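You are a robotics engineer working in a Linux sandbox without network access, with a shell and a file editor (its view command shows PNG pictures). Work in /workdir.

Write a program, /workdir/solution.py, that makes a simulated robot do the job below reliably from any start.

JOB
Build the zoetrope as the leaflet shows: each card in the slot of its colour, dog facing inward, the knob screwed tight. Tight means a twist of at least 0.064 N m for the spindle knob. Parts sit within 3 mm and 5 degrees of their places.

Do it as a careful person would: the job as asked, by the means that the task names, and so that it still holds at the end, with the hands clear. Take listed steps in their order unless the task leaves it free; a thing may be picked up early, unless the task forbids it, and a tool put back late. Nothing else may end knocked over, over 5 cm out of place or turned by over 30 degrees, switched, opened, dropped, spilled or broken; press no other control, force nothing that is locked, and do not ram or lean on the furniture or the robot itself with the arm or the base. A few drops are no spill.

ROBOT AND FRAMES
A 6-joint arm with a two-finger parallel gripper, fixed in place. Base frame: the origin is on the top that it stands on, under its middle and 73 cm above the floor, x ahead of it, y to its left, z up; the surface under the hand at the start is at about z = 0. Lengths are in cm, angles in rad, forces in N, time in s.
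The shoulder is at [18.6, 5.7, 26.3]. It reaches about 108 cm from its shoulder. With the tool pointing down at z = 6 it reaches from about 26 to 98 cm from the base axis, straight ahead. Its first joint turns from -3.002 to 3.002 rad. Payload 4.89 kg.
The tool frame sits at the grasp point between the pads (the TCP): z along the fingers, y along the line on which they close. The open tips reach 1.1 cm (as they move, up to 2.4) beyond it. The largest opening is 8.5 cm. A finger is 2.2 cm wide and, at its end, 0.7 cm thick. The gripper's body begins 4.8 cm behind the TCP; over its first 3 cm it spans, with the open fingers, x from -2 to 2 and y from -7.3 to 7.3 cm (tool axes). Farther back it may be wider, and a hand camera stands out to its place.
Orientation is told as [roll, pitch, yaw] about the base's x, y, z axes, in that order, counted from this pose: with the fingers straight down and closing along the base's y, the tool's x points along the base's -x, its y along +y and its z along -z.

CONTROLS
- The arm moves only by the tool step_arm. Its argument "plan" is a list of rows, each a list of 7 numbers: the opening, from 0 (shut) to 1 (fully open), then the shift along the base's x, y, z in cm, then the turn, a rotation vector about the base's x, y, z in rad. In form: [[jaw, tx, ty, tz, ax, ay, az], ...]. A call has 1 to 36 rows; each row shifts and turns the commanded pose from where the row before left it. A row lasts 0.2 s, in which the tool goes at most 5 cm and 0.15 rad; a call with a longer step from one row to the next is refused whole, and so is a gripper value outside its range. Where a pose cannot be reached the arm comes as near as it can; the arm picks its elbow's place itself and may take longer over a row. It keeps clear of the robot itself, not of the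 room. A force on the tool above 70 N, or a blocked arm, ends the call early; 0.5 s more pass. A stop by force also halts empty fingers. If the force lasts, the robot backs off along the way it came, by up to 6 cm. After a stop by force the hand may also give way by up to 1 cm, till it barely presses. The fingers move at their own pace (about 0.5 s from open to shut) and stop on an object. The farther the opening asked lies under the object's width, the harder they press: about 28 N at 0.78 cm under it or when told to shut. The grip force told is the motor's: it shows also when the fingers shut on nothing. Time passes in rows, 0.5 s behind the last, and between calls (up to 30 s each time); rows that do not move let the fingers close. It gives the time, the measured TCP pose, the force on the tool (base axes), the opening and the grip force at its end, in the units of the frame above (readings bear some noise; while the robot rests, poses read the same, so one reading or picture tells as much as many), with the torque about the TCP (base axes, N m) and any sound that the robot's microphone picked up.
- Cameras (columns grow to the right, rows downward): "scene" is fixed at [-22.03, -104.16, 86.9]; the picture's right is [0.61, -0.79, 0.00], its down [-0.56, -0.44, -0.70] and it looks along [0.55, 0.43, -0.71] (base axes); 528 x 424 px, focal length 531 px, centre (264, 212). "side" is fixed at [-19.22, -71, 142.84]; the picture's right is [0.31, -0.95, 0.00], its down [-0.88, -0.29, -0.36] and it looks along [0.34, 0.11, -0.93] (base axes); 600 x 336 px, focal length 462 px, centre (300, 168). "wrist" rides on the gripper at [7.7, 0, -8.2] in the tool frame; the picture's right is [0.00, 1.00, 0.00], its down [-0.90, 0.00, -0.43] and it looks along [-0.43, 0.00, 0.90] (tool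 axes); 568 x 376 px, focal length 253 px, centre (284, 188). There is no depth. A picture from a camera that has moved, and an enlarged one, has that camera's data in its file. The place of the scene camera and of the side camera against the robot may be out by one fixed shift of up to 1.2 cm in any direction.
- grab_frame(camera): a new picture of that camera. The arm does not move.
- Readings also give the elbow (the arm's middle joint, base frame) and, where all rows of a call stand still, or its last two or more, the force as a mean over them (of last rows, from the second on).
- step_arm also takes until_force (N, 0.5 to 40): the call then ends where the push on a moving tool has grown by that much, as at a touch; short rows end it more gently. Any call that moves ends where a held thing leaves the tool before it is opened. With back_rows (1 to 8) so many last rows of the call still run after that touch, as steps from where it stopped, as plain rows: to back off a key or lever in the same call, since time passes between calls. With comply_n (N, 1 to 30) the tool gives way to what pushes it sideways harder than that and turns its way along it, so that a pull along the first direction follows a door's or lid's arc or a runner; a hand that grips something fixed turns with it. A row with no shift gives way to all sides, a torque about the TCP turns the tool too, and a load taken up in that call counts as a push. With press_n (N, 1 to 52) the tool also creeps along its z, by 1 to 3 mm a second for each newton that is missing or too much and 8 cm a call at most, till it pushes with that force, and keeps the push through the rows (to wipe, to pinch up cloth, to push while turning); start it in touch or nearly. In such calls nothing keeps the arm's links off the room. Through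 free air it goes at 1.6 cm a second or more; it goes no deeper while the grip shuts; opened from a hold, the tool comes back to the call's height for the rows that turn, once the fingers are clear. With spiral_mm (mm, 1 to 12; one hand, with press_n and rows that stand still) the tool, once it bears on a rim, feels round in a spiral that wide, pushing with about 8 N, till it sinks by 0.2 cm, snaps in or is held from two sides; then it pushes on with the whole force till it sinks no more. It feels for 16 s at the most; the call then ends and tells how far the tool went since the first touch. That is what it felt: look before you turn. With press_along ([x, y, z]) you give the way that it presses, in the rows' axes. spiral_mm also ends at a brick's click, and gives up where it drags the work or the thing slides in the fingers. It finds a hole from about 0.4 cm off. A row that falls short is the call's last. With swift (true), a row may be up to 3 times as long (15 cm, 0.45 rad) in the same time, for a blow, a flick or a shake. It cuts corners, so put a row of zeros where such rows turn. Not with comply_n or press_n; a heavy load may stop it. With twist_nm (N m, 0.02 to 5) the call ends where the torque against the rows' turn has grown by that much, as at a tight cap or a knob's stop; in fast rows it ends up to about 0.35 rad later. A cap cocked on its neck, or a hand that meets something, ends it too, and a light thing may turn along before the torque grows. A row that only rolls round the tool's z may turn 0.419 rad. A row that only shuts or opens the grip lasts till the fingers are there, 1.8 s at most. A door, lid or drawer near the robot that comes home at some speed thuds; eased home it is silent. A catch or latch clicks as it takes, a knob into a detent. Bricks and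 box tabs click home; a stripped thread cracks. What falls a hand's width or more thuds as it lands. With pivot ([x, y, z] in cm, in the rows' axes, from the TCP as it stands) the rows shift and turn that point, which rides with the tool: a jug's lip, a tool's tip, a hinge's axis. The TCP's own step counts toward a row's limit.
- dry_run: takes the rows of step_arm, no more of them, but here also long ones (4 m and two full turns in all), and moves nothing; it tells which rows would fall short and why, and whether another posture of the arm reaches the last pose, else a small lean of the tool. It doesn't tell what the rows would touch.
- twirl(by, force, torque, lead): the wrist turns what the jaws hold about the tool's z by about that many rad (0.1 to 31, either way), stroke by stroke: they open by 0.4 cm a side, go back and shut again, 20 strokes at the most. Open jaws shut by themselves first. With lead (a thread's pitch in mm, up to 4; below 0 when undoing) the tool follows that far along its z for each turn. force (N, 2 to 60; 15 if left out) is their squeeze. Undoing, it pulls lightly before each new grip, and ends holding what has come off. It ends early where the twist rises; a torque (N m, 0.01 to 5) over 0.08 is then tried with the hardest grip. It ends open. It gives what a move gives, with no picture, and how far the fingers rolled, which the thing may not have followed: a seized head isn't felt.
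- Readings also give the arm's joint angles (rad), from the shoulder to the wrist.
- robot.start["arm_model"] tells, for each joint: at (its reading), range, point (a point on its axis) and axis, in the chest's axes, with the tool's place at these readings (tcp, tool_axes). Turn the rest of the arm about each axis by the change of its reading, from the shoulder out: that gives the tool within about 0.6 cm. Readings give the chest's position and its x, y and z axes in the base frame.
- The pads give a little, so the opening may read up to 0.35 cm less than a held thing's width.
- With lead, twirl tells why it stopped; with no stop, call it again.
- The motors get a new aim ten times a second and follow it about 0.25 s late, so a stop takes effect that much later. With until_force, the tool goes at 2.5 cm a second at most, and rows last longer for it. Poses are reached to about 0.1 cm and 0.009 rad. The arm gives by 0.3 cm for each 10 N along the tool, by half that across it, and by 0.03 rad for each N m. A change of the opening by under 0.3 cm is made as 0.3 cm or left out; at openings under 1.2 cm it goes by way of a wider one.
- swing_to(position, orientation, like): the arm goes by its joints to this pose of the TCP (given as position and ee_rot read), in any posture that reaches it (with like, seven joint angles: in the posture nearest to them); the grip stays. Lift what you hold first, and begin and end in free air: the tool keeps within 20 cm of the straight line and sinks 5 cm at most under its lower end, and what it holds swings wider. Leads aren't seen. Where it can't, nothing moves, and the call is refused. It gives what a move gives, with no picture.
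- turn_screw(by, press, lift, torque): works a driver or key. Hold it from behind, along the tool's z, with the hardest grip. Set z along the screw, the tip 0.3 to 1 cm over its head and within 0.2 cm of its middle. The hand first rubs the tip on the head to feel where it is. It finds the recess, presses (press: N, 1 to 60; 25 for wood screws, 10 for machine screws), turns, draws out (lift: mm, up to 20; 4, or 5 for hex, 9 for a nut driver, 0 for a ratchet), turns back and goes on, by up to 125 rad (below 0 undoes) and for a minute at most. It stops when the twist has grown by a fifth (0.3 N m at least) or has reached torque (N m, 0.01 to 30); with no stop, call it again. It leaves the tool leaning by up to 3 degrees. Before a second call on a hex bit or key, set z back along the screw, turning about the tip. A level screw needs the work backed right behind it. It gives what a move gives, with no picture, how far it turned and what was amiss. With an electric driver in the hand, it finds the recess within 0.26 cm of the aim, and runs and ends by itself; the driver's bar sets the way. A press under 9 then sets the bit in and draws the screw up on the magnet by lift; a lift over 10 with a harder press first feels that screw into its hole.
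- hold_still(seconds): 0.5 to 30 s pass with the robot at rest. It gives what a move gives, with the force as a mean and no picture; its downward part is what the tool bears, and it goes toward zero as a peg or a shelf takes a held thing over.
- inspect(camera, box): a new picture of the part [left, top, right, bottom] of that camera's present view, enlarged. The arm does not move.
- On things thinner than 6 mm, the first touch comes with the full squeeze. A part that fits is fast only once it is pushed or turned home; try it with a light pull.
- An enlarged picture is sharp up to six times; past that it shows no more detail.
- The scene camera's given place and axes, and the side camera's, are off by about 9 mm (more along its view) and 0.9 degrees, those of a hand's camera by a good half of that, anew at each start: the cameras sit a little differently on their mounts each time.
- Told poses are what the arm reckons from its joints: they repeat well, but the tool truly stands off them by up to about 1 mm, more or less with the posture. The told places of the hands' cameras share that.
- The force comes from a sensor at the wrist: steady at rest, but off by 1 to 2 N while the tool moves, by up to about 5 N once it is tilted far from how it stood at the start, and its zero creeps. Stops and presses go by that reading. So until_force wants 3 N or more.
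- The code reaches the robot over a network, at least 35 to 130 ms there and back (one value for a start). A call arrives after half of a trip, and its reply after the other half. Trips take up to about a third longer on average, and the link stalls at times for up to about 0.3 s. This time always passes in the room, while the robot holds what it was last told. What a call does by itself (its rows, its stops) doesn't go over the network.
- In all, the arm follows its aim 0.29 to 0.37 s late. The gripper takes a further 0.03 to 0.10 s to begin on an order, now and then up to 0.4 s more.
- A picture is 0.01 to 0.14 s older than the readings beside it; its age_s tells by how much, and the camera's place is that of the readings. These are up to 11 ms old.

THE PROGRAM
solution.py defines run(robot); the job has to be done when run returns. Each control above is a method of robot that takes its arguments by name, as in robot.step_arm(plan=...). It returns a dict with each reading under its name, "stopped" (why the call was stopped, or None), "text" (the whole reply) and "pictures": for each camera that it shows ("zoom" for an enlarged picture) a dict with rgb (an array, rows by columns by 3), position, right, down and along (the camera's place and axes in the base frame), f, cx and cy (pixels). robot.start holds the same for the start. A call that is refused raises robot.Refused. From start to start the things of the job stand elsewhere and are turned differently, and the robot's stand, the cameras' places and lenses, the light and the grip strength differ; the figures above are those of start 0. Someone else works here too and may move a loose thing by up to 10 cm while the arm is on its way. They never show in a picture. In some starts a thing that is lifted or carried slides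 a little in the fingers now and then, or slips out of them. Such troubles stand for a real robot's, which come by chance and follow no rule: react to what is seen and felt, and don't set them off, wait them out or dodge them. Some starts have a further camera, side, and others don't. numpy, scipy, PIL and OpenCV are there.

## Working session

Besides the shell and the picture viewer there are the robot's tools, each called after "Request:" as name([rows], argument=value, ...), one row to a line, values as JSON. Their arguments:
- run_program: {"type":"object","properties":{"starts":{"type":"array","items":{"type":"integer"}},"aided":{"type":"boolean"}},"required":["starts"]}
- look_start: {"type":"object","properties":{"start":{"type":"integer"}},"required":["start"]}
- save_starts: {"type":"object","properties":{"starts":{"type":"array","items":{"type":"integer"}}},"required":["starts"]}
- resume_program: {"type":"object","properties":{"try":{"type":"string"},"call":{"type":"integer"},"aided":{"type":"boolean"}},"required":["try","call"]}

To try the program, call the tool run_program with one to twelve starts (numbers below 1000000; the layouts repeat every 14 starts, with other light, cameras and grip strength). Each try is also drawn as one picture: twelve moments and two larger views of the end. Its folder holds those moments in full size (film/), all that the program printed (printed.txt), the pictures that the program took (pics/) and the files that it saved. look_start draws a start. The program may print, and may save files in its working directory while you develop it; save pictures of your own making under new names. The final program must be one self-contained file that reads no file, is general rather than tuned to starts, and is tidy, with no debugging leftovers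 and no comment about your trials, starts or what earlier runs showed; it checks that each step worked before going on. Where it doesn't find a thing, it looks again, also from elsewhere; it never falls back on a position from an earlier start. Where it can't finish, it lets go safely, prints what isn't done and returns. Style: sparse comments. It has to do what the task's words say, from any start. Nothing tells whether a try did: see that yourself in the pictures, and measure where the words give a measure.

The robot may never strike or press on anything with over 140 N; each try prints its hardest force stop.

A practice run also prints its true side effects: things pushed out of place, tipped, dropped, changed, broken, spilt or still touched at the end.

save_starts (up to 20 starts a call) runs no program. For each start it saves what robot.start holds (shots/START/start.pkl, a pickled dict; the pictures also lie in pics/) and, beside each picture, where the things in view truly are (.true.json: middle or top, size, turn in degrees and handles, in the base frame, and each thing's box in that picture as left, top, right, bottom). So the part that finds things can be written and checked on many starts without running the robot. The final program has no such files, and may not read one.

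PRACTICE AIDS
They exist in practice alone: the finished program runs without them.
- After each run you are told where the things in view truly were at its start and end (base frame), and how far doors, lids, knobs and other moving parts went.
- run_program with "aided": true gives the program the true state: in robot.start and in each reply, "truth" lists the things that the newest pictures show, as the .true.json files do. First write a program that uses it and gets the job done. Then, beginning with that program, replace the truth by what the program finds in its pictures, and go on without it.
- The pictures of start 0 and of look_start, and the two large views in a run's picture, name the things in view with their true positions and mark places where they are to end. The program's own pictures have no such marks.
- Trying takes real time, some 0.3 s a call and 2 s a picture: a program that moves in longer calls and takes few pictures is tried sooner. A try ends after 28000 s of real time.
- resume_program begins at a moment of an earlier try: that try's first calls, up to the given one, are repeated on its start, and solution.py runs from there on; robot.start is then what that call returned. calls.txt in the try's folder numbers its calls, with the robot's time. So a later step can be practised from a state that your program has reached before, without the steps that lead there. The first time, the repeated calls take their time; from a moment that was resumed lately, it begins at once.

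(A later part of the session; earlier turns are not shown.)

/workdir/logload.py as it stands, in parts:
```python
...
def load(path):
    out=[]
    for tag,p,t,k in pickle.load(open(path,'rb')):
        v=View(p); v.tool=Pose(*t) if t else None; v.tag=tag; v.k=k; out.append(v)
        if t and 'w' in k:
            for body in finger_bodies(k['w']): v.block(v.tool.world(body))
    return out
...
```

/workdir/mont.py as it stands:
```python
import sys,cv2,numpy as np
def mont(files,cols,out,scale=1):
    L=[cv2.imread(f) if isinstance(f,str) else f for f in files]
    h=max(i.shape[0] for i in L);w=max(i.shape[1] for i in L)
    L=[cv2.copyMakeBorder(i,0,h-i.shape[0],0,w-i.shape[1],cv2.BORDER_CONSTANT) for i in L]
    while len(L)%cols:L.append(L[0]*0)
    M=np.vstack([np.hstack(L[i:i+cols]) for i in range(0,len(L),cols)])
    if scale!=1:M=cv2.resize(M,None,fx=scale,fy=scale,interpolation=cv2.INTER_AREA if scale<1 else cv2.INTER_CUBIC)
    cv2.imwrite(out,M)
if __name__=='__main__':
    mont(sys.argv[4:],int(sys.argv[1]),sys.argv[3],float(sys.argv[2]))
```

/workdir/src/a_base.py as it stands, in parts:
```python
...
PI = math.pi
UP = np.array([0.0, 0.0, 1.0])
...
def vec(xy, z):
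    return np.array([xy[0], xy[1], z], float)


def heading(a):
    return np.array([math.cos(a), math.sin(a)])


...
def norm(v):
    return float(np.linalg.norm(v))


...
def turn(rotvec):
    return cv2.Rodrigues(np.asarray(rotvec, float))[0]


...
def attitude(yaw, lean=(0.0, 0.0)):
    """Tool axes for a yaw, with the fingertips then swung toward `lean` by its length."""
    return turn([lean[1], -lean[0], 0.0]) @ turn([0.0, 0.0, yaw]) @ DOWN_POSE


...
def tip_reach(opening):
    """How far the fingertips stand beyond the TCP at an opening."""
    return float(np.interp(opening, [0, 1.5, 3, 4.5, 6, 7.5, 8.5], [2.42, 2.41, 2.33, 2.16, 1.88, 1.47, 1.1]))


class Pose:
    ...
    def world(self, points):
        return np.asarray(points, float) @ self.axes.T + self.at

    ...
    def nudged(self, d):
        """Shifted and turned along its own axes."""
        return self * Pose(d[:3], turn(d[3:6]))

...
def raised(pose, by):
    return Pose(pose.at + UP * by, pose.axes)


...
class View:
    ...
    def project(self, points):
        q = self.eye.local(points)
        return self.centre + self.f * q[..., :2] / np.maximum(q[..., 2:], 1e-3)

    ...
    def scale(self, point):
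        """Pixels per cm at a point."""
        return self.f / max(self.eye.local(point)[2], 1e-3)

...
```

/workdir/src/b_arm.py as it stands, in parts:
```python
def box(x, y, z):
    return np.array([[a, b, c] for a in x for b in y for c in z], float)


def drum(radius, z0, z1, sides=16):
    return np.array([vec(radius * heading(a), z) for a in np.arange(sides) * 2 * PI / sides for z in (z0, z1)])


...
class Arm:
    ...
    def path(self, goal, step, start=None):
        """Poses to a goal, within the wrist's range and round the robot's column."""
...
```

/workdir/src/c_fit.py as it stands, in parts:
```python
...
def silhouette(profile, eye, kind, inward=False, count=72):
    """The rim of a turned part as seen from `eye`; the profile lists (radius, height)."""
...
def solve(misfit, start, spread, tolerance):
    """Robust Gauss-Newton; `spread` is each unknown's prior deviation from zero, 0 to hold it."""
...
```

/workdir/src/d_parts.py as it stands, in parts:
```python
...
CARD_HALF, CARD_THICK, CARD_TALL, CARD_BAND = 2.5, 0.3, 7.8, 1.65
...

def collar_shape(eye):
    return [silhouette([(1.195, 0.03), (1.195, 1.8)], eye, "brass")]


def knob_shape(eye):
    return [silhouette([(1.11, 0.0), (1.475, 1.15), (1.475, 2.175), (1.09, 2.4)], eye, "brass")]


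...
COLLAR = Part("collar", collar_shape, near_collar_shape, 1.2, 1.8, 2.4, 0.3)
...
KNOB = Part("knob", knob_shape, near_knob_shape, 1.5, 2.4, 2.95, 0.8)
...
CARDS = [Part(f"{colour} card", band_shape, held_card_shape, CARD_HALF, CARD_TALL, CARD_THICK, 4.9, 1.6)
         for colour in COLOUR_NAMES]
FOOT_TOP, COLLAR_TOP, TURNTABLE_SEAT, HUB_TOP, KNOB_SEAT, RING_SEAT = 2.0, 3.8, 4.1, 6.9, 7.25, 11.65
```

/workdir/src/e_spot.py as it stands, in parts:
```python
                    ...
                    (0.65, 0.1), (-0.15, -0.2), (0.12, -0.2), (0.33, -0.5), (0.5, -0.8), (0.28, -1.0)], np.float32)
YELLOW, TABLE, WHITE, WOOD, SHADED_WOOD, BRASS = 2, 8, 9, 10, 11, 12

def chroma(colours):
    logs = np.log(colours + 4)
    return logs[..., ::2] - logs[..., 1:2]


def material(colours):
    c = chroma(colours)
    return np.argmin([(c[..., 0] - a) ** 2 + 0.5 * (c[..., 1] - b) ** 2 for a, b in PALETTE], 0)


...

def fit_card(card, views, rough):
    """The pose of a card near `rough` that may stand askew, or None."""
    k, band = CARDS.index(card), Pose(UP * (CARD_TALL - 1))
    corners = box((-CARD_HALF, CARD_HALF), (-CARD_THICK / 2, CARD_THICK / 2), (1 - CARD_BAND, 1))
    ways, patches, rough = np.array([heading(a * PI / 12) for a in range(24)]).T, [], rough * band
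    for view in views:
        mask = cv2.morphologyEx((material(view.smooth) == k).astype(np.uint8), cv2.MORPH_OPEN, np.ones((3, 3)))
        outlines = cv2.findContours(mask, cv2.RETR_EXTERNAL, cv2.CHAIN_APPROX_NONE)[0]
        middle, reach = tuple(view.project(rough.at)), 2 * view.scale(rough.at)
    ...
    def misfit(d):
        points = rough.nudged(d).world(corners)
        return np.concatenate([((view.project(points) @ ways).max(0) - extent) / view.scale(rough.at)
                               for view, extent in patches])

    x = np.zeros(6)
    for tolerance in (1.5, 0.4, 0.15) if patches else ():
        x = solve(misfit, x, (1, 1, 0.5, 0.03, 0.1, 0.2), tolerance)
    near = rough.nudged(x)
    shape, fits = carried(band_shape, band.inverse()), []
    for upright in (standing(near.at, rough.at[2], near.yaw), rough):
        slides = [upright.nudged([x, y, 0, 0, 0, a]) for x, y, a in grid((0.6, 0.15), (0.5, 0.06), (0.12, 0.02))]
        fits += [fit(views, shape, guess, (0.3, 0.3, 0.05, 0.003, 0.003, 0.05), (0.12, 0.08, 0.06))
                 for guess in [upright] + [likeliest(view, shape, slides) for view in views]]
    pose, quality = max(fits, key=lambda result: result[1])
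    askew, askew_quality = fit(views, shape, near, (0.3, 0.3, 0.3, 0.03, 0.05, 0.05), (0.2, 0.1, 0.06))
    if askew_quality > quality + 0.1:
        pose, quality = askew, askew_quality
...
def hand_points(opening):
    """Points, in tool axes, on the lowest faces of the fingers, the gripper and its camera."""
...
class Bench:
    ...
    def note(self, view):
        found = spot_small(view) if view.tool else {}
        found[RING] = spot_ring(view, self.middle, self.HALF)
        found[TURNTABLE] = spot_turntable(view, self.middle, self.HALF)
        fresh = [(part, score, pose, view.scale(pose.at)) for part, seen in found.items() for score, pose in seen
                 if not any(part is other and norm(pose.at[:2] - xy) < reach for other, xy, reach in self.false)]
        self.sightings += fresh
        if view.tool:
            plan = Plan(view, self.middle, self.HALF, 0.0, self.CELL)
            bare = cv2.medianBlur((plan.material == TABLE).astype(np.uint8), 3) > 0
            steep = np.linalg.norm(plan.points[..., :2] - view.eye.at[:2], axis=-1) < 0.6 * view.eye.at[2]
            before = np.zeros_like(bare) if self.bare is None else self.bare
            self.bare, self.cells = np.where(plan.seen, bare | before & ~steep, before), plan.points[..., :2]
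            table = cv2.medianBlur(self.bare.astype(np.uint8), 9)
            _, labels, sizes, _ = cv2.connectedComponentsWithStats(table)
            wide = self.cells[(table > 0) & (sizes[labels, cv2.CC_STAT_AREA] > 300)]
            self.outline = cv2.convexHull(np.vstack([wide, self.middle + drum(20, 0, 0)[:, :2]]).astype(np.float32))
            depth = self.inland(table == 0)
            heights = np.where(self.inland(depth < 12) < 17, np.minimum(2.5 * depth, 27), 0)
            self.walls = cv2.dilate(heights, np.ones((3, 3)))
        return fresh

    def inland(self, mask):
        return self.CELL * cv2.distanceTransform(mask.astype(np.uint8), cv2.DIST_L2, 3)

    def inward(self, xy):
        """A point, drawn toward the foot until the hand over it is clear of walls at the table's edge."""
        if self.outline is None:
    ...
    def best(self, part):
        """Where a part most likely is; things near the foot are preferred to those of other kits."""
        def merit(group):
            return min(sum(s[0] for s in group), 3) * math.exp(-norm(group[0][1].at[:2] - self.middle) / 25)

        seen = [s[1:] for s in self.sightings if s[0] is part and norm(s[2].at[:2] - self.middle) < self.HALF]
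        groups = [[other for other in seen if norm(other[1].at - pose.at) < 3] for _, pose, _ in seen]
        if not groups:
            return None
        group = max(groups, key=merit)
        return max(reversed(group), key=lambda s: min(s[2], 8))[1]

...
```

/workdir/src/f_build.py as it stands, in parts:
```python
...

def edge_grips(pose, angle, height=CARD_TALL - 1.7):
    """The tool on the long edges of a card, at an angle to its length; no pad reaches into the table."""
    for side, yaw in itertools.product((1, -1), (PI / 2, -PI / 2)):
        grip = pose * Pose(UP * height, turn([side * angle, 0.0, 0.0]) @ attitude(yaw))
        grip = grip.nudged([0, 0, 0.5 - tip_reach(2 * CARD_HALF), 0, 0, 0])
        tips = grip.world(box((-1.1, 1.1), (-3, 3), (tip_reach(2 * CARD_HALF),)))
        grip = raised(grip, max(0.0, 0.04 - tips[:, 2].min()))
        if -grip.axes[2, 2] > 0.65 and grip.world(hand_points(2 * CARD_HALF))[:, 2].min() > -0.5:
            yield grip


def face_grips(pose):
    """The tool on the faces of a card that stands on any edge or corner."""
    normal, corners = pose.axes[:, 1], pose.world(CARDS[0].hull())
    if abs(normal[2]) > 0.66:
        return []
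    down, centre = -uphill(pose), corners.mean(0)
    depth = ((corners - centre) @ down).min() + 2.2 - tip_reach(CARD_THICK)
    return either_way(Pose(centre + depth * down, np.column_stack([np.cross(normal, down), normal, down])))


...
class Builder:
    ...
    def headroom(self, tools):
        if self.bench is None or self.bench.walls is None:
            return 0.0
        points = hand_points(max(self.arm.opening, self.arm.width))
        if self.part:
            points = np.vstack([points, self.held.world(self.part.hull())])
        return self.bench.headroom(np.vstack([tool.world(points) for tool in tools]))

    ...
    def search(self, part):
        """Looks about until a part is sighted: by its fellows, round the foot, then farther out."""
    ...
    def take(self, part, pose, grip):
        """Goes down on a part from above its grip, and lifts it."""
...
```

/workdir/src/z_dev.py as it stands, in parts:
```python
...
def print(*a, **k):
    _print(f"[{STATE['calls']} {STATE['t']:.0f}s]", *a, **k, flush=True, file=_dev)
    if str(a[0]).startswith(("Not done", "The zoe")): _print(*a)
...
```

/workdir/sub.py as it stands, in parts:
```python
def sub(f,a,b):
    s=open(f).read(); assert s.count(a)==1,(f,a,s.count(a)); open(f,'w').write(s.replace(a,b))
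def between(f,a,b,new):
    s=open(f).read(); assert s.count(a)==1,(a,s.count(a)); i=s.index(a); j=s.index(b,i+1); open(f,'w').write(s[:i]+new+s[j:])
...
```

View /workdir/runs/052_start112/film.png

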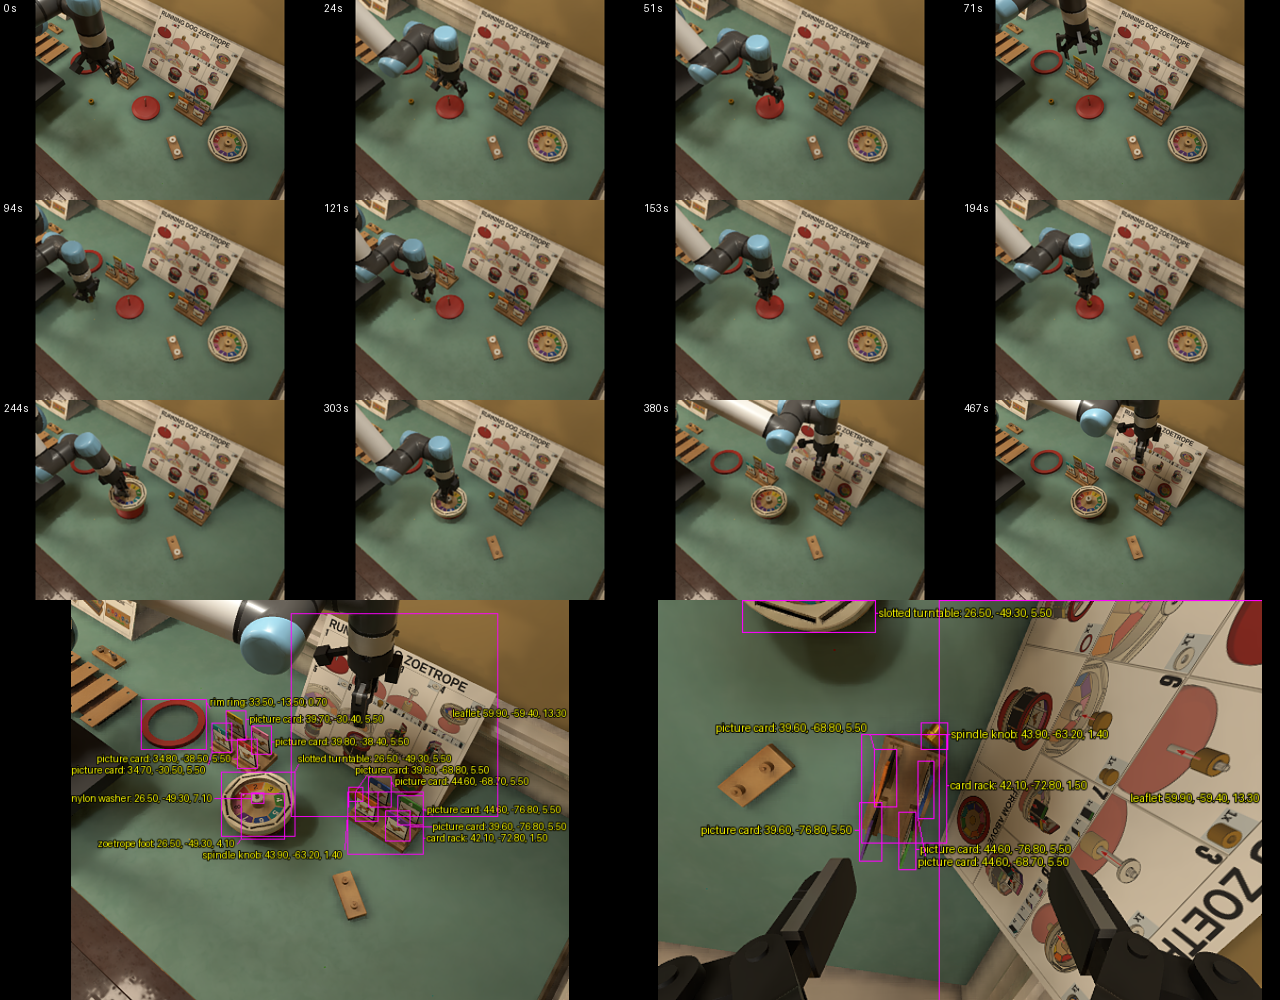

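```bash
cd /workdir; sed -n '245,406p' runs/052_start112/calls.txt | cut -c1-170 | head -170; ls runs/052_start112/pics | wc -l; cat pv.py
```

```text
245 272.5 s dry_run
246 275.0 s step_arm
247 275.1 s grab_frame
248 275.4 s dry_run
249 277.3 s step_arm
250 279.6 s step_arm
251 279.7 s inspect
252 281.2 s step_arm
253 283.0 s step_arm
254 284.7 s step_arm
255 286.2 s step_arm
256 287.7 s step_arm
257 287.8 s dry_run
258 291.5 s step_arm
259 293.0 s step_arm
260 293.1 s inspect
261 293.3 s inspect
262 294.4 s step_arm
263 295.5 s step_arm
264 298.7 s step_arm
265 299.6 s step_arm
266 301.7 s step_arm
267 303.2 s step_arm
268 304.5 s step_arm
269 305.4 s step_arm
270 306.6 s step_arm
271 306.6 s inspect
272 306.8 s inspect
273 306.9 s dry_run
274 309.1 s step_arm
275 309.1 s grab_frame
276 309.4 s dry_run
277 311.0 s step_arm
278 313.7 s step_arm
279 313.8 s inspect
280 315.1 s step_arm
281 316.3 s step_arm
282 318.8 s step_arm
283 320.3 s step_arm
284 321.8 s step_arm
285 323.6 s step_arm
286 325.0 s step_arm
287 326.5 s step_arm
288 327.8 s step_arm
289 327.9 s dry_run
290 329.0 s step_arm
291 329.0 s grab_frame
292 329.3 s dry_run
293 331.2 s step_arm
294 334.0 s step_arm
295 334.0 s inspect
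296 334.2 s dry_run
297 335.3 s step_arm
298 338.6 s step_arm
299 338.7 s grab_frame
300 338.9 s dry_run
301 343.1 s step_arm
302 343.1 s grab_frame
303 343.4 s dry_run
304 347.1 s step_arm
305 347.2 s grab_frame
306 347.4 s dry_run
307 351.6 s step_arm
308 351.6 s grab_frame
309 351.9 s dry_run
310 355.6 s step_arm
311 355.7 s grab_frame
312 356.1 s dry_run
313 357.6 s step_arm
314 360.3 s step_arm
315 360.4 s inspect
316 360.5 s dry_run
317 360.6 s dry_run
318 361.7 s step_arm
319 364.6 s step_arm
320 364.7 s grab_frame
321 365.1 s dry_run
322 367.0 s step_arm
323 368.4 s step_arm
324 370.7 s step_arm
325 372.0 s step_arm
326 372.1 s dry_run
327 372.1 s dry_run
328 373.5 s step_arm
329 375.4 s step_arm
330 379.7 s step_arm
331 379.8 s grab_frame
332 380.1 s dry_run
333 382.1 s step_arm
334 384.8 s step_arm
335 384.8 s inspect
336 385.0 s dry_run
337 386.1 s step_arm
338 388.0 s step_arm
339 388.1 s grab_frame
340 388.4 s dry_run
341 388.5 s dry_run
342 390.4 s step_arm
343 393.3 s step_arm
344 394.5 s step_arm
345 395.8 s step_arm
346 397.3 s step_arm
347 398.6 s step_arm
348 398.7 s dry_run
349 398.9 s dry_run
350 400.5 s step_arm
351 402.6 s step_arm
352 403.9 s step_arm
353 405.2 s step_arm
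354 406.5 s step_arm
355 406.6 s dry_run
356 407.9 s step_arm
357 408.0 s grab_frame
358 408.3 s dry_run
359 411.3 s step_arm
360 414.0 s step_arm
361 414.0 s inspect
362 414.2 s dry_run
363 415.3 s step_arm
364 420.0 s step_arm
365 420.1 s grab_frame
366 420.5 s dry_run
367 420.6 s dry_run
368 422.5 s step_arm
369 424.2 s step_arm
370 425.6 s step_arm
371 426.9 s step_arm
372 428.4 s step_arm
373 429.7 s step_arm
374 429.7 s dry_run
375 429.8 s dry_run
376 431.4 s step_arm
377 433.5 s step_arm
378 434.8 s step_arm
379 436.2 s step_arm
380 437.5 s step_arm
381 437.6 s dry_run
382 438.9 s step_arm
383 438.9 s grab_frame
384 439.3 s dry_run
385 443.4 s step_arm
386 446.1 s step_arm
387 446.2 s inspect
388 446.3 s dry_run
389 447.4 s step_arm
390 450.0 s step_arm
391 450.0 s grab_frame
392 450.5 s dry_run
393 450.5 s dry_run
394 452.4 s step_arm
395 454.6 s step_arm
396 455.9 s step_arm
397 457.3 s step_arm
398 458.8 s step_arm
399 460.1 s step_arm
400 460.2 s dry_run
401 460.2 s dry_run
402 461.1 s step_arm
403 463.3 s step_arm
404 464.6 s step_arm
405 465.9 s step_arm
406 467.3 s step_arm
146
# pv.py run out cols n1 n2 ... : montage of the program's own pictures
import sys,glob,cv2,numpy as np
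run,out,cols=sys.argv[1:4]; cols=int(cols); ims=[]
for n in sys.argv[4:]:
    f=glob.glob(f'runs/{run}/pics/{int(n):03d}_*.png')[0]
    im=cv2.resize(np.clip(cv2.imread(f)*1.25,0,255).astype(np.uint8),(480,318)); cv2.putText(im,n,(4,16),0,0.6,(255,255,255),2); ims.append(im)
while len(ims)%cols: ims.append(0*ims[0])
cv2.imwrite(out,np.vstack([np.hstack(ims[i:i+cols]) for i in range(0,len(ims),cols)]))
```

```bash
cd /workdir && ls runs/052_start112/pics/*.png | tail -32 | xargs -n1 basename | tr '\n' ' '; python - <<'E'
import json,glob
for f in sorted(glob.glob('/workdir/runs/052_start112/pics/*.json'))[-26:]:
    d=json.load(open(f)); print(f[-16:], {k:d[k] for k in d if k in('position','f','time_s')})
E
```

```text
209_zoom.png 216_wrist.png 239_zoom.png 253_zoom.png 276_zoom.png 277_zoom.png 280_wrist.png 284_zoom.png 294_zoom.png 295_zoom.png 306_zoom.png 307_zoom.png 310_wrist.png 314_zoom.png 327_wrist.png 331_zoom.png 336_wrist.png 339_wrist.png 342_wrist.png 345_wrist.png 348_wrist.png 353_zoom.png 358_wrist.png 370_wrist.png 374_zoom.png 378_wrist.png 397_wrist.png 401_zoom.png 405_wrist.png 424_wrist.png 429_zoom.png 433_wrist.png s/280_wrist.json {'position': [21.04, -71.34, 29.99], 'f': 253.1}
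cs/284_zoom.json {'position': [25.37, -72.48, 17.84], 'f': 1295.1}
cs/294_zoom.json {'position': [25.52, -41.69, 20.51], 'f': 351.5}
cs/295_zoom.json {'position': [25.53, -41.69, 20.51], 'f': 1105.8}
cs/306_zoom.json {'position': [25.36, -41.55, 25.13], 'f': 434.5}
cs/307_zoom.json {'position': [25.36, -41.55, 25.13], 'f': 1452.1}
s/310_wrist.json {'position': [40.4, -53.74, 30.12], 'f': 253.1}
cs/314_zoom.json {'position': [40.3, -53.56, 16.71], 'f': 1012.4}
s/327_wrist.json {'position': [40.29, -53.36, 30.05], 'f': 253.1}
cs/331_zoom.json {'position': [45.78, -55.63, 16.71], 'f': 1023.2}
s/336_wrist.json {'position': [18.1, -25.95, 30.05], 'f': 253.1}
s/339_wrist.json {'position': [10.54, -36.54, 30.13], 'f': 253.1}
s/342_wrist.json {'position': [22.3, -31.47, 30.13], 'f': 253.1}
s/345_wrist.json {'position': [16.3, -42.98, 30.06], 'f': 253.1}
s/348_wrist.json {'position': [41.39, -56.02, 30.06], 'f': 253.1}
cs/353_zoom.json {'position': [41.24, -55.84, 16.71], 'f': 1019.5}
s/358_wrist.json {'position': [47.37, -50.82, 31.6], 'f': 253.1}
s/370_wrist.json {'position': [41.22, -56.04, 30.09], 'f': 253.1}
cs/374_zoom.json {'position': [37.93, -58.47, 16.71], 'f': 1019.5}
s/378_wrist.json {'position': [47.32, -51.54, 30.06], 'f': 253.1}
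s/397_wrist.json {'position': [41.3, -55.94, 30.09], 'f': 253.1}
cs/401_zoom.json {'position': [49.41, -57.61, 16.78], 'f': 1012.4}
s/405_wrist.json {'position': [47.53, -53.11, 30.11], 'f': 253.1}
s/424_wrist.json {'position': [41.09, -56.06, 30.1], 'f': 253.1}
cs/429_zoom.json {'position': [38.59, -68.56, 16.72], 'f': 1012.4}
s/433_wrist.json {'position': [47.4, -52.5, 30.15], 'f': 253.1}
```

```bash
cd /workdir && python pv.py 052_start112 /tmp/a.png 3 310 314 327 331 348 353 358 370 374 378 401 429
```

```text
(no output)
```

View /tmp/a.png

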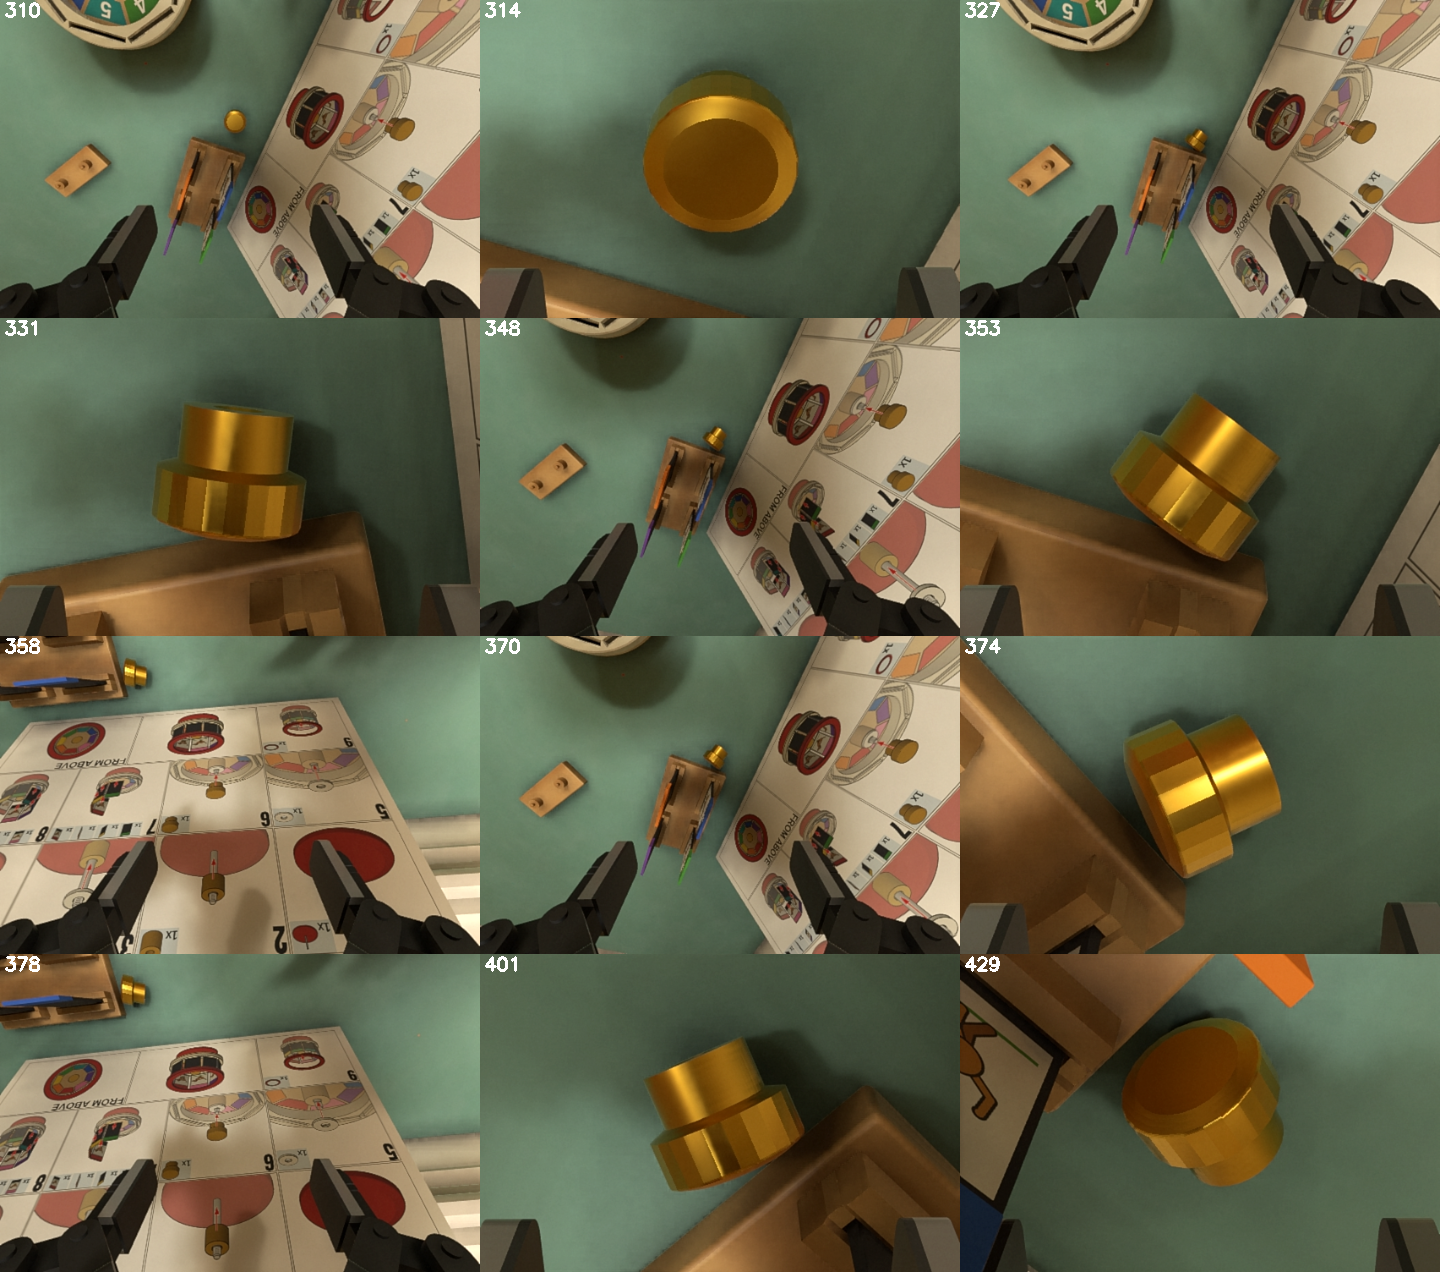

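```bash
cd /workdir && cat src/z_dev.py; cat res.py; cat logload.py; cat lv.py | head -60; ls shots | head -3; python - <<'E'
import json,glob
f=sorted(glob.glob('/workdir/shots/*/pics/*wrist*.true.json'))[0]
d=json.load(open(f)); print(json.dumps(d)[:900])
E
```

```text
# ---- development logging ----
import pickle, inspect as _inspect, time as _time
np.set_printoptions(precision=2, suppress=True, linewidth=200)
LOG, STATE = [], {"calls": 0, "t": 0, "truth": {}}
_print = print
_dev = open("dev.txt", "w")
def print(*a, **k):
    _print(f"[{STATE['calls']} {STATE['t']:.0f}s]", *a, **k, flush=True, file=_dev)
    if str(a[0]).startswith(("Not done", "The zoe")): _print(*a)
class Spy:
    def __init__(s, robot): s.robot = robot; s.start = robot.start; s.Refused = robot.Refused
    def __getattr__(s, n):
        f = getattr(s.robot, n)
        def g(**k):
            r = f(**k); STATE["calls"] += 1; STATE["t"] = r.get("time_s", STATE["t"])
            for t in r.get("truth", []): STATE["truth"].setdefault(t["name"], {})
            if "truth" in r and r.get("pictures"): STATE["last"] = r["truth"]
            extra = [l for l in r["text"].split("\n") if n == "step_arm" and not l.startswith(("time_s", "position", "ee_rot", "wrist_force", "mean force", "torque", "width", "finger_force", "joint", "elbow", "chest", "truth", "stops so far"))]
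            if STATE["calls"] > 1500 + STATE.get("extra", 0): raise RuntimeError("too long")
            if extra: print("   !", [e[:70] for e in extra], r["position"], "F", r["wrist_force"], "w", r["width"])
            return r
        return g
_look = Arm.look
def look(self, points=None):
    v = _look(self, points); v.call = STATE["calls"]
    v.entry = dict(w=self.width, call=v.call, truth=STATE.get("last"), fits=[])
    tag = "/".join(f.function for f in _inspect.stack(0)[1:5] if f.function not in ("look", "g", "wrapped"))
    LOG.append((tag, dict(rgb=v.rgb, f=v.f, cx=v.centre[0] + .5, cy=v.centre[1] + .5, position=v.eye.at, right=v.eye.axes[:, 0], down=v.eye.axes[:, 1], along=v.eye.axes[:, 2]), (v.tool.at, v.tool.axes), v.entry))
    return v
Arm.look = look
_fit = fit
def fit(views, shape, guess, spread, reaches):
    p, q = _fit(views, shape, guess, spread, reaches)
    for v in views:
        v.entry["fits"].append((q, np.vstack([p.world(o[0]) for o in shape(p.local(v.eye.at))])))
    if len(views) < 3: print("     fit", shape.__name__, p.at, f"q={q:.2f}")
    return p, q
def wrap_method(name, after=None):
    f = getattr(Builder, name)
    def wrapped(self, *a, **k):
        before = self.held
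        if not after: print(" >", name, *[getattr(x, "name", getattr(x, "at", x)) for x in a if not callable(x)])
        r = f(self, *a, **k)
        if after: after(self, before, r, a)
        return r
    setattr(Builder, name, wrapped)
_recover = Builder.recover
def recover(self):
    part = self.part
    _recover(self)
    if part:
        self.overlook(self.arm.tool.at)
        for t in STATE.get("last", []):
            if norm(np.array(t["centre"][:2]) - self.arm.tool.at[:2]) < 16: print("   NOTE after", part.name, "|", t["name"], t["centre"], t["tilt"]) if (t["tilt"] > 1 or part.name.split()[-1] in t["name"] and "card" not in t["name"]) else 0
Builder.recover = recover
def _held(self, before, r, a):
    d = before.inverse() * self.held
    print("     hold change", self.held.at - before.at, np.degrees(rotvec(self.held.axes @ before.axes.T)), "w", self.arm.width)
    LOG[-1][3]["held"] = (self.held.at, self.held.axes); LOG[-1][3]["held0"] = (before.at, before.axes); LOG[-1][3]["part"] = self.part.name
    if STATE.get("last"):
        p = self.arm.tool * self.held
        mid = p.world([0, 0, {"turntable": 1.4}.get(self.part.name, self.part.tall / 2)])
        t = min(STATE["last"], key=lambda t: norm(t["centre"] - mid)); print("     truth", t["name"], t["centre"] - mid, "tilt", t["tilt"], "mine", round(np.degrees(math.acos(min(1, p.axes[2, 2]))), 1))
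for n in ("thread", "fit_knob", "set_card", "set_ring", "search", "survey", "refind_foot", "draw_near", "spin", "recover", "take", "stand_up", "take_lightly"): wrap_method(n)
wrap_method("plan_stray_grip", lambda s, b, r, a: print("   edge grip", r.at, r.axes[:, 2], a[0].local(r.at)))
wrap_method("lift", lambda s, b, r, a: print("   lifted", s.arm.width, s.arm.reply["finger_force"]))
wrap_method("plan_clearing", lambda s, b, r, a: print("   clearing", r.at, r.axes[2], yaw_and_lean((r * a[0]).axes)))
wrap_method("threaded", lambda s, b, r, a: print("   threaded", a[0].name, r))
wrap_method("measure_hold", _held)
wrap_method("lower", lambda s, b, r, a: print("     lower", np.round(a[0], 2), r, round(s.underside(), 2), s.arm.force))
wrap_method("locate", lambda s, b, r, a: print("   located", a[0].name, r.at, round(np.degrees(r.yaw))))
wrap_method("plan_grip", lambda s, b, r, a: print("   grip", r and (r.at, round(s.arm.roll(r.at, yaw_and_lean(r.axes)[0]), 2), yaw_and_lean(r.axes)[1])))
wrap_method("calibrate", lambda s, b, r, a: print("   calibrated", s.foot.at, s.arm.mount.at))
def run(robot):
    t0 = _time.process_time()
    try: Builder(Spy(robot)).build()
    except Exception:
        import traceback; print(traceback.format_exc()); _print("CRASH")
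    finally:
        print("cpu", round(_time.process_time() - t0))
        pickle.dump(LOG, open("log.pkl", "wb"))
# usage: res.py run 'body'  -> solution.py = dev build + a harness that restores the calibration of that run and runs body with b = Builder
from logload import *
import subprocess,re
run,body=sys.argv[1:3]
V=load(f'runs/{run}/log.pkl'); v=[v for v in V if v.tag.startswith('overlook/survey')][0]
m=v.tool.inverse()*v.eye
foot=re.search(r'calibrated \[(.*?)\]',open(f'runs/{run}/dev.txt').read()).group(1).split()
subprocess.run('./mk.sh')
open('solution.py','a').write(f'''

def run(robot):
    robot = Spy(robot)
    robot.start = dict(robot.start); robot.start["pictures"] = {{"wrist": robot.grab_frame(camera="wrist")["pictures"]["wrist"], "scene": robot.grab_frame(camera="scene")["pictures"]["scene"]}}
    robot.start.setdefault("arm_model", {{"point": [[6.0, 0, 0]], "axis": [0, [0.9435, -0.3313, 0.0]], "tcp": [2.83, -49.46, 9.27], "range": [[-3.05433, 3.05433]]}})
    b = Builder(robot); arm = b.arm
    arm.mount = Pose({m.at.tolist()}, np.array({m.axes.tolist()}))
    b.foot = standing(({foot[0]}, {foot[1]}))
    def wheel_on():
        b.top = 12.5; b.wheel = standing(b.foot.at, TURNTABLE_SEAT); b.refind_foot(); b.view_wheel()
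    def survey():
        b.bench = Bench(b.foot.at); b.survey()
    def truth(name):
        b.arm.look()
        for t in STATE.get("last", []):
            if name in t["name"]: print("   NOTE", t["name"], t["centre"], t["yaw"], t["tilt"])
    try:
'''+''.join('        '+l+'\n' for l in body.split('\n'))+'''    except Exception:
        import traceback; print(traceback.format_exc()); _print("CRASH")
    finally:
        pickle.dump(LOG, open("log.pkl", "wb"))
''')
import pickle,sys,os,json,glob
for f in ('a_base','b_arm','c_fit','d_parts','e_spot'): exec(open(f'/workdir/src/{f}.py').read())
from mont import mont
np.set_printoptions(precision=3,suppress=True,linewidth=150)
def load(path):
    out=[]
    for tag,p,t,k in pickle.load(open(path,'rb')):
        v=View(p); v.tool=Pose(*t) if t else None; v.tag=tag; v.k=k; out.append(v)
        if t and 'w' in k:
            for body in finger_bodies(k['w']): v.block(v.tool.world(body))
    return out
def draw(v,pose,outline,im=None,col=(255,255,0),gain=1.5):
    im=np.clip(v.rgb[...,::-1]*gain,0,255).astype(np.uint8).copy() if im is None else im
    for o in outline:
        for p in v.project(pose.world(o[0])): cv2.circle(im,tuple((np.clip(p,-999,9999)*16).round().astype(int).tolist()),14,col,-1,cv2.LINE_AA,4)
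    return im
# usage: lv.py run out cols call1 call2 ... | tag:xyz  (draws fits)
from logload import *
run,out,cols=sys.argv[1:4]
V=load(glob.glob(f'runs/{run}*/log.pkl')[0])
sel=[]
for a in sys.argv[4:]:
    if a=='list':
        for v in V: print(v.k['call'],v.tag,[round(f[0],2) for f in v.k['fits']])
    elif a.startswith('tag:'): sel+=[v for v in V if v.tag.startswith(a[4:])]
    elif '-' in a:
        lo,hi=map(int,a.split('-')); sel+=[v for v in V if lo<=v.k['call']<=hi]
    else: sel+=[min(V,key=lambda v:abs(v.k['call']-int(a)))]
ims=[]
for v in sel:
    im=np.clip(v.rgb[...,::-1]*1.3,0,255).astype(np.uint8).copy()
    if not os.environ.get('RAW'):
      for (q,pts),col in zip(v.k['fits'],[(255,255,0),(0,255,255),(255,0,255),(0,255,0)]*9):
        for p in v.project(pts): cv2.circle(im,tuple((np.clip(p,-999,9999)*16).round().astype(int).tolist()),14,col,-1,cv2.LINE_AA,4)
    im=cv2.resize(im,(568,376))
    cv2.putText(im,f"{v.k['call']} {v.tag[:34]} {[round(f[0],2) for f in v.k['fits']][:4]}",(4,14),0,0.45,(255,255,255),1,cv2.LINE_AA)
    ims.append(im)
if ims: mont(ims,int(cols),out)
0
1
10
{"time_s": 0.0, "things": [{"name": "zoetrope foot", "centre": [30.5, -55.3, 4.1], "size": [12.8, 12.8, 8.2], "yaw": 112.0, "tilt": 0, "foot_top_z": [0.0, 8.2], "box": [113, 0, 221, 109]}, {"name": "picture card", "centre": [34.9, -38.5, 5.5], "size": [5.0, 0.3, 7.8], "yaw": -89.0, "tilt": 0, "foot_top_z": [1.6, 9.4], "box": [284, 93, 334, 103]}, {"name": "picture card", "centre": [39.6, -68.7, 5.5], "size": [5.0, 0.3, 7.8], "yaw": -90.0, "tilt": 0, "foot_top_z": [1.6, 9.4], "box": [4, 131, 93, 148]}, {"name": "picture card", "centre": [39.7, -30.4, 5.5], "size": [5.0, 0.3, 7.8], "yaw": -89.0, "tilt": 0, "foot_top_z": [1.6, 9.4], "box": [344, 132, 404, 149]}, {"name": "picture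 card", "centre": [44.6, -76.7, 5.5], "size": [5.0, 0.3, 7.8], "yaw": -90.0, "tilt": 0, "foot_top_z": [1.6, 9.4], "box": [0, 167, 46, 189]}, {"name": "picture card", "centre": [34.7, -30.5, 5.5], "size": [5.0, 0.3, 
```

```bash
cd /workdir && cat > /tmp/m.py <<'E'
import sys; sys.path.insert(0,'/workdir')
from logload import *
ims=[]
for n in (314,331,353,374,401,429):
    rgb=cv2.imread(f'runs/052_start112/pics/{n}_zoom.png')[...,::-1]
    sm=cv2.GaussianBlur(rgb.astype(np.float32),(0,0),0.8); c=chroma(sm); k=material(sm)
    a=cv2.resize(rgb[...,::-1].copy(),(320,212))
    b=cv2.resize(cv2.applyColorMap(np.clip(-c[...,1]*128,0,255).astype(np.uint8),cv2.COLORMAP_JET),(320,212))
    r=cv2.resize(cv2.applyColorMap(np.clip((c[...,0]+0.5)*160,0,255).astype(np.uint8),cv2.COLORMAP_JET),(320,212))
    m=cv2.resize(cv2.cvtColor((np.isin(k,(YELLOW,BRASS))*255+np.isin(k,(1,3))*110).astype(np.uint8),cv2.COLOR_GRAY2BGR),(320,212))
    ims.append(np.hstack([a,b,r,m]))
cv2.imwrite('/tmp/a.png',np.vstack(ims))
E
python /tmp/m.py
```

```text
(no output)
```

View /tmp/a.png

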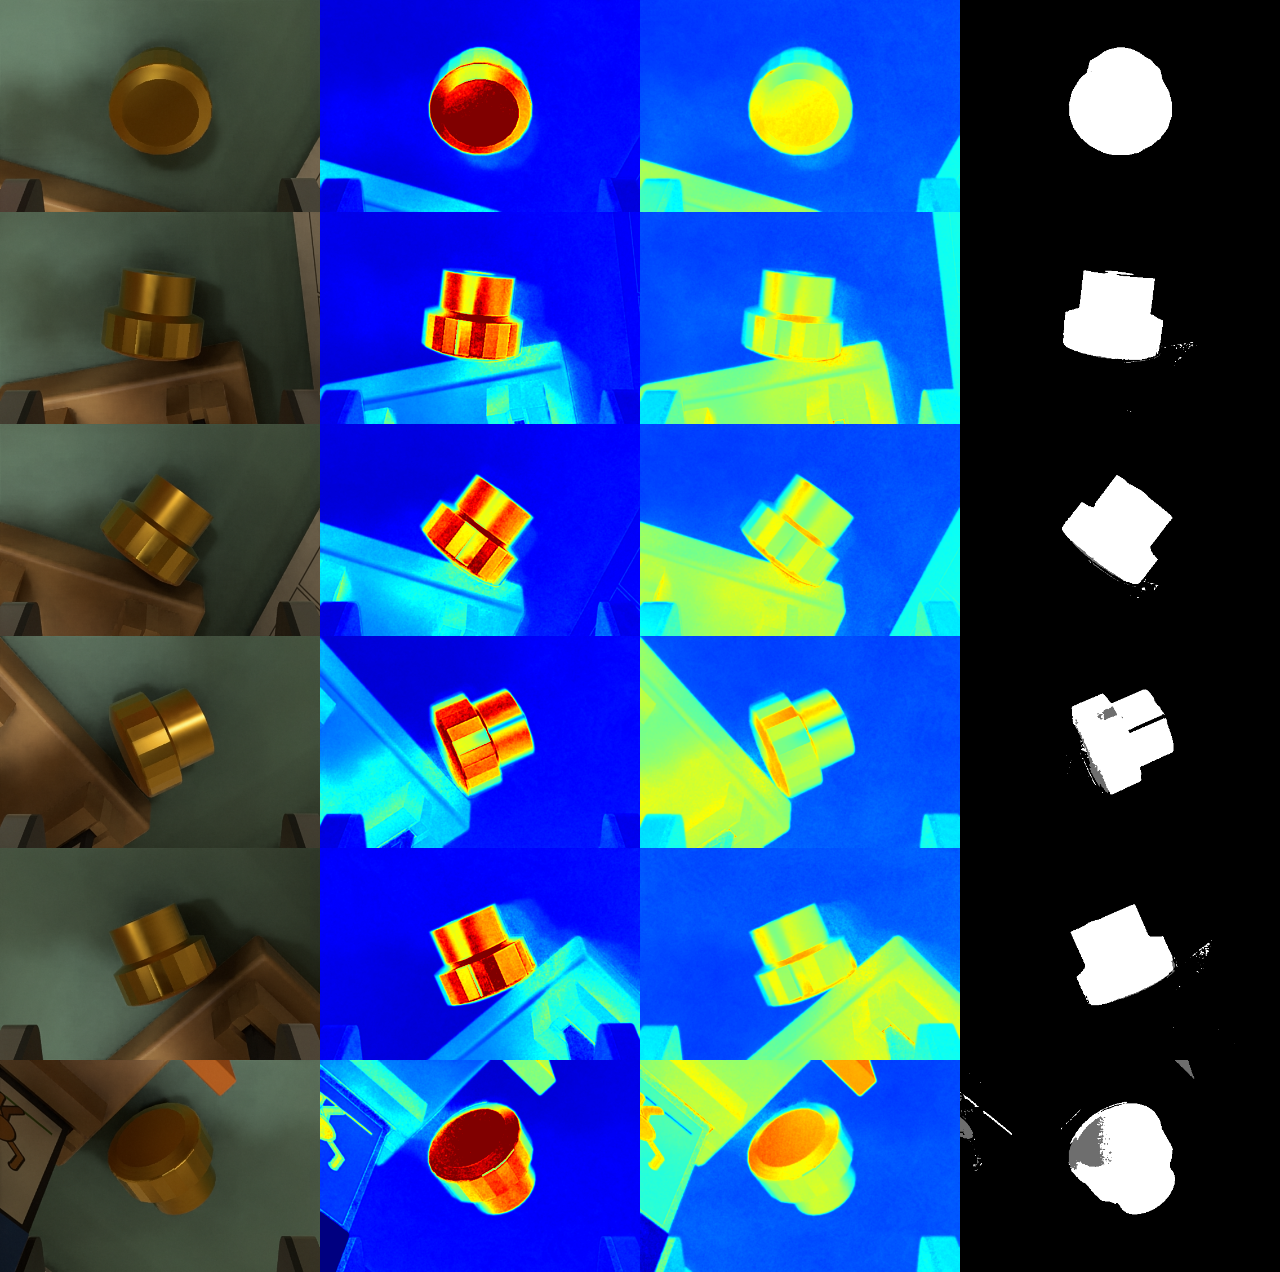

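```bash
cd /workdir && python - <<'E'
import glob,re,numpy as np
seen=set()
for f in sorted(glob.glob('runs/*/dev.txt')):
    L=open(f).read().split('\n')
    if any('DROPPED' in l for l in L): continue
    foot=None;take=None
    for i,l in enumerate(L):
        m=re.search(r'calibrated \[(.*?)\]',l)
        if m: foot=np.array(m.group(1).split(),float)
        m=re.search(r'> take (.*?) \[(.*?)\]',l)
        if m: take=(m.group(1),np.array(m.group(2).split(),float))
        if 'left the tool' in l or ('!' in l and 'left' in l):
            m=re.search(r"\] \[([-\d., ]+)\] F",l)
            if m and foot is not None and take:
                p=np.array(m.group(1).split(','),float)
                print(f[5:-8],take[0],'z',p[2],'from pick %.1f'%np.linalg.norm(p[:2]-take[1][:2]),'from foot %.1f'%np.linalg.norm(p[:2]-foot[:2]))
E
grep -h "slipped" runs/0[34]*/dev.txt | wc -l; grep -l "slipped" runs/*/dev.txt | xargs grep -L DROPPED | tr '\n' ' '
```

```text
019_start10 turntable z 14.37 from pick 0.2 from foot 44.6
019_start10 yellow card z 18.91 from pick 0.0 from foot 20.5
028_start54 orange card z 24.09 from pick 6.4 from foot 11.9
028_start62 green card z 18.87 from pick 0.3 from foot 24.0
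028_start63 pink card z 24.02 from pick 0.0 from foot 20.1
028_start64 red card z 24.11 from pick 0.0 from foot 24.6
034_start61 turntable z 6.04 from pick 0.6 from foot 41.3
034_start62 yellow card z 23.46 from pick 0.0 from foot 27.9
034_start62 teal card z 19.2 from pick 0.0 from foot 29.5
042_start80 red card z 19.03 from pick 0.0 from foot 14.0
044_start100 pink card z 23.96 from pick 0.0 from foot 21.0
103
runs/019_start10/dev.txt runs/025_start41/dev.txt runs/028_start54/dev.txt runs/028_start62/dev.txt runs/028_start63/dev.txt runs/028_start64/dev.txt runs/034_start61/dev.txt runs/034_start62/dev.txt runs/042_start75/dev.txt runs/042_start80/dev.txt runs/044_start100/dev.txt runs/047_start100/dev.txt runs/048_start100/dev.txt runs/051_start71/dev.txt 
```

```bash
cd /workdir && cp -r src /tmp/src_v2 && cat sub.py && cat > /tmp/ed.py <<'E'
from sub import *
sub(E,"YELLOW, TABLE, WHITE, WOOD, SHADED_WOOD, BRASS = 2, 8, 9, 10, 11, 12","ORANGE, YELLOW, TABLE, WHITE, WOOD, SHADED_WOOD, BRASS = 1, 2, 8, 9, 10, 11, 12")
s=open(E).read()
a=s.index("def fit_card(card, views, rough):"); b=s.index("    near = rough.nudged(x)\n")
s=s[:a]+'''def patch_misfit(views, kinds, point):
    """A function that tells how far a body's outline lies from the patches of these materials at a point; or None."""
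    ways, patches = np.array([heading(a * PI / 12) for a in range(24)]).T, []
    for view in views:
        mask = cv2.morphologyEx(np.isin(material(view.smooth), kinds).astype(np.uint8), cv2.MORPH_OPEN, np.ones((3, 3)))
        outlines = cv2.findContours(mask, cv2.RETR_EXTERNAL, cv2.CHAIN_APPROX_NONE)[0]
        middle, reach = tuple(view.project(point)), 2 * view.scale(point)
        near = [outline for outline in outlines if cv2.pointPolygonTest(outline, middle, True) > -reach]
        patches += [(view, (max(near, key=cv2.contourArea)[:, 0] @ ways).max(0))] if near else []

    def misfit(corners):
        return np.concatenate([((view.project(corners) @ ways).max(0) - extent) / view.scale(point)
                               for view, extent in patches])

    return misfit if patches else None


def fit_fallen_brass(part, views, xy):
    """The pose of a collar or knob that lies near `xy` in any attitude, or None."""
    def placed(x):
        return Pose(vec(xy, 1.3) + x[:3], Rotation.from_euler("ZX", x[3:] + start).as_matrix()) * Pose(-UP * 1.2)

    misfit, best = patch_misfit(views, (ORANGE, YELLOW, BRASS), vec(xy, 1.3)), (0.12, None)
    corners = np.vstack([drum(radius, z, z, 32)[::2] for radius, z in PROFILES[part]])
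    starts = [(0.0, 0.0)] + [(a * PI / 3, PI / 2) for a in range(6)] + [(0.0, PI)] * (part is KNOB)
    for start in starts if misfit else ():
        x, free = np.zeros(5), math.sin(start[1]) > 0.5
        for tolerance in (1.5, 0.4, 0.1):
            x = solve(lambda d: misfit(placed(d).world(corners)), x, (2, 2, 1, 0.4 * free, 0.1 * free), tolerance)
        error = np.minimum(np.abs(misfit(placed(x).world(corners))), 0.3).mean() + 0.015 * free
        print("   brass", np.round(start, 1), round(error, 3), placed(x).at, placed(x).axes[:, 2])  # dev
        if error < best[0]:
            best = error, placed(x)
    return best[1]


def fit_card(card, views, rough):
    """The pose of a card near `rough` that may stand askew, or None."""
    k, band = CARDS.index(card), Pose(UP * (CARD_TALL - 1))
    corners = box((-CARD_HALF, CARD_HALF), (-CARD_THICK / 2, CARD_THICK / 2), (1 - CARD_BAND, 1))
    x, rough = np.zeros(6), rough * band
    misfit = patch_misfit(views, k, rough.at)
    for tolerance in (1.5, 0.4, 0.15) if misfit else ():
        x = solve(lambda d: misfit(rough.nudged(d).world(corners)), x, (1, 1, 0.5, 0.03, 0.1, 0.2), tolerance)
'''+s[b:]
open(E,'w').write(s)

sub(D,'''def collar_shape(eye):
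    return [silhouette([(1.195, 0.03), (1.195, 1.8)], eye, "brass")]''','''def collar_shape(eye):
    return [silhouette(PROFILES[COLLAR], eye, "brass")]''')
sub(D,'''silhouette([(1.11, 0.0), (1.475, 1.15), (1.475, 2.175), (1.09, 2.4)], eye, "brass")''','''silhouette(PROFILES[KNOB], eye, "brass")''')
sub(D,'''FOOT_TOP, COLLAR_TOP''','''PROFILES = {COLLAR: [(1.195, 0.03), (1.195, 1.8)], KNOB: [(1.11, 0.0), (1.475, 1.15), (1.475, 2.175), (1.09, 2.4)]}
FOOT_TOP, COLLAR_TOP''')

# printed pictures
sub(E,'''        self.sightings += fresh
        if view.tool:''','''        self.sightings += fresh
        if view.tool:''')
sub(E,'''            self.walls = cv2.dilate(heights, np.ones((3, 3)))
        return fresh
''','''            self.walls = cv2.dilate(heights, np.ones((3, 3)))
        return list(filter(self.real, fresh))

    def real(self, sighting):
        """Whether a sighting can be a part; the leaflet has pictures of them all."""
        part, _, pose, _ = sighting
        return self.headroom(vec(pose.at, 0.0)[None]) < 9 + 2 * part.radius
''')
sub(E,'''        seen = [s[1:] for s in self.sightings if s[0] is part and norm(s[2].at[:2] - self.middle) < self.HALF]
''','''        seen = [s[1:] for s in self.sightings
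                if s[0] is part and norm(s[2].at[:2] - self.middle) < self.HALF and self.real(s)]
''')

# grips
between(F,"def edge_grips(pose, angle","def face_grips(",'''def edge_grips(part, pose, angle, height):
    """The tool across the breadth of a part, at an angle to its length; no pad reaches into the table."""
    reach = tip_reach(2 * part.radius)
    for side, yaw in itertools.product((1, -1), (PI / 2, -PI / 2)):
        grip = pose * Pose(UP * height, turn([side * angle, 0.0, 0.0]) @ attitude(yaw))
        grip = grip.nudged([0, 0, 0.5 - reach, 0, 0, 0])
        grip = raised(grip, max(0.0, 0.04 - grip.world(box((-1.1, 1.1), (-3, 3), (reach,)))[:, 2].min()))
        if -grip.axes[2, 2] > 0.65 and grip.world(hand_points(2 * part.radius))[:, 2].min() > -0.5:
            yield grip


''')
E
python - <<'E'
import inspect,sys
sys.path.insert(0,'/workdir')
E
```

```text
def sub(f,a,b):
    s=open(f).read(); assert s.count(a)==1,(f,a,s.count(a)); open(f,'w').write(s.replace(a,b))
def between(f,a,b,new):
    s=open(f).read(); assert s.count(a)==1,(a,s.count(a)); i=s.index(a); j=s.index(b,i+1); open(f,'w').write(s[:i]+new+s[j:])
A='src/a_base.py';B='src/b_arm.py';C='src/c_fit.py';D='src/d_parts.py';E='src/e_spot.py';F='src/f_build.py';Z='src/z_dev.py'
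```

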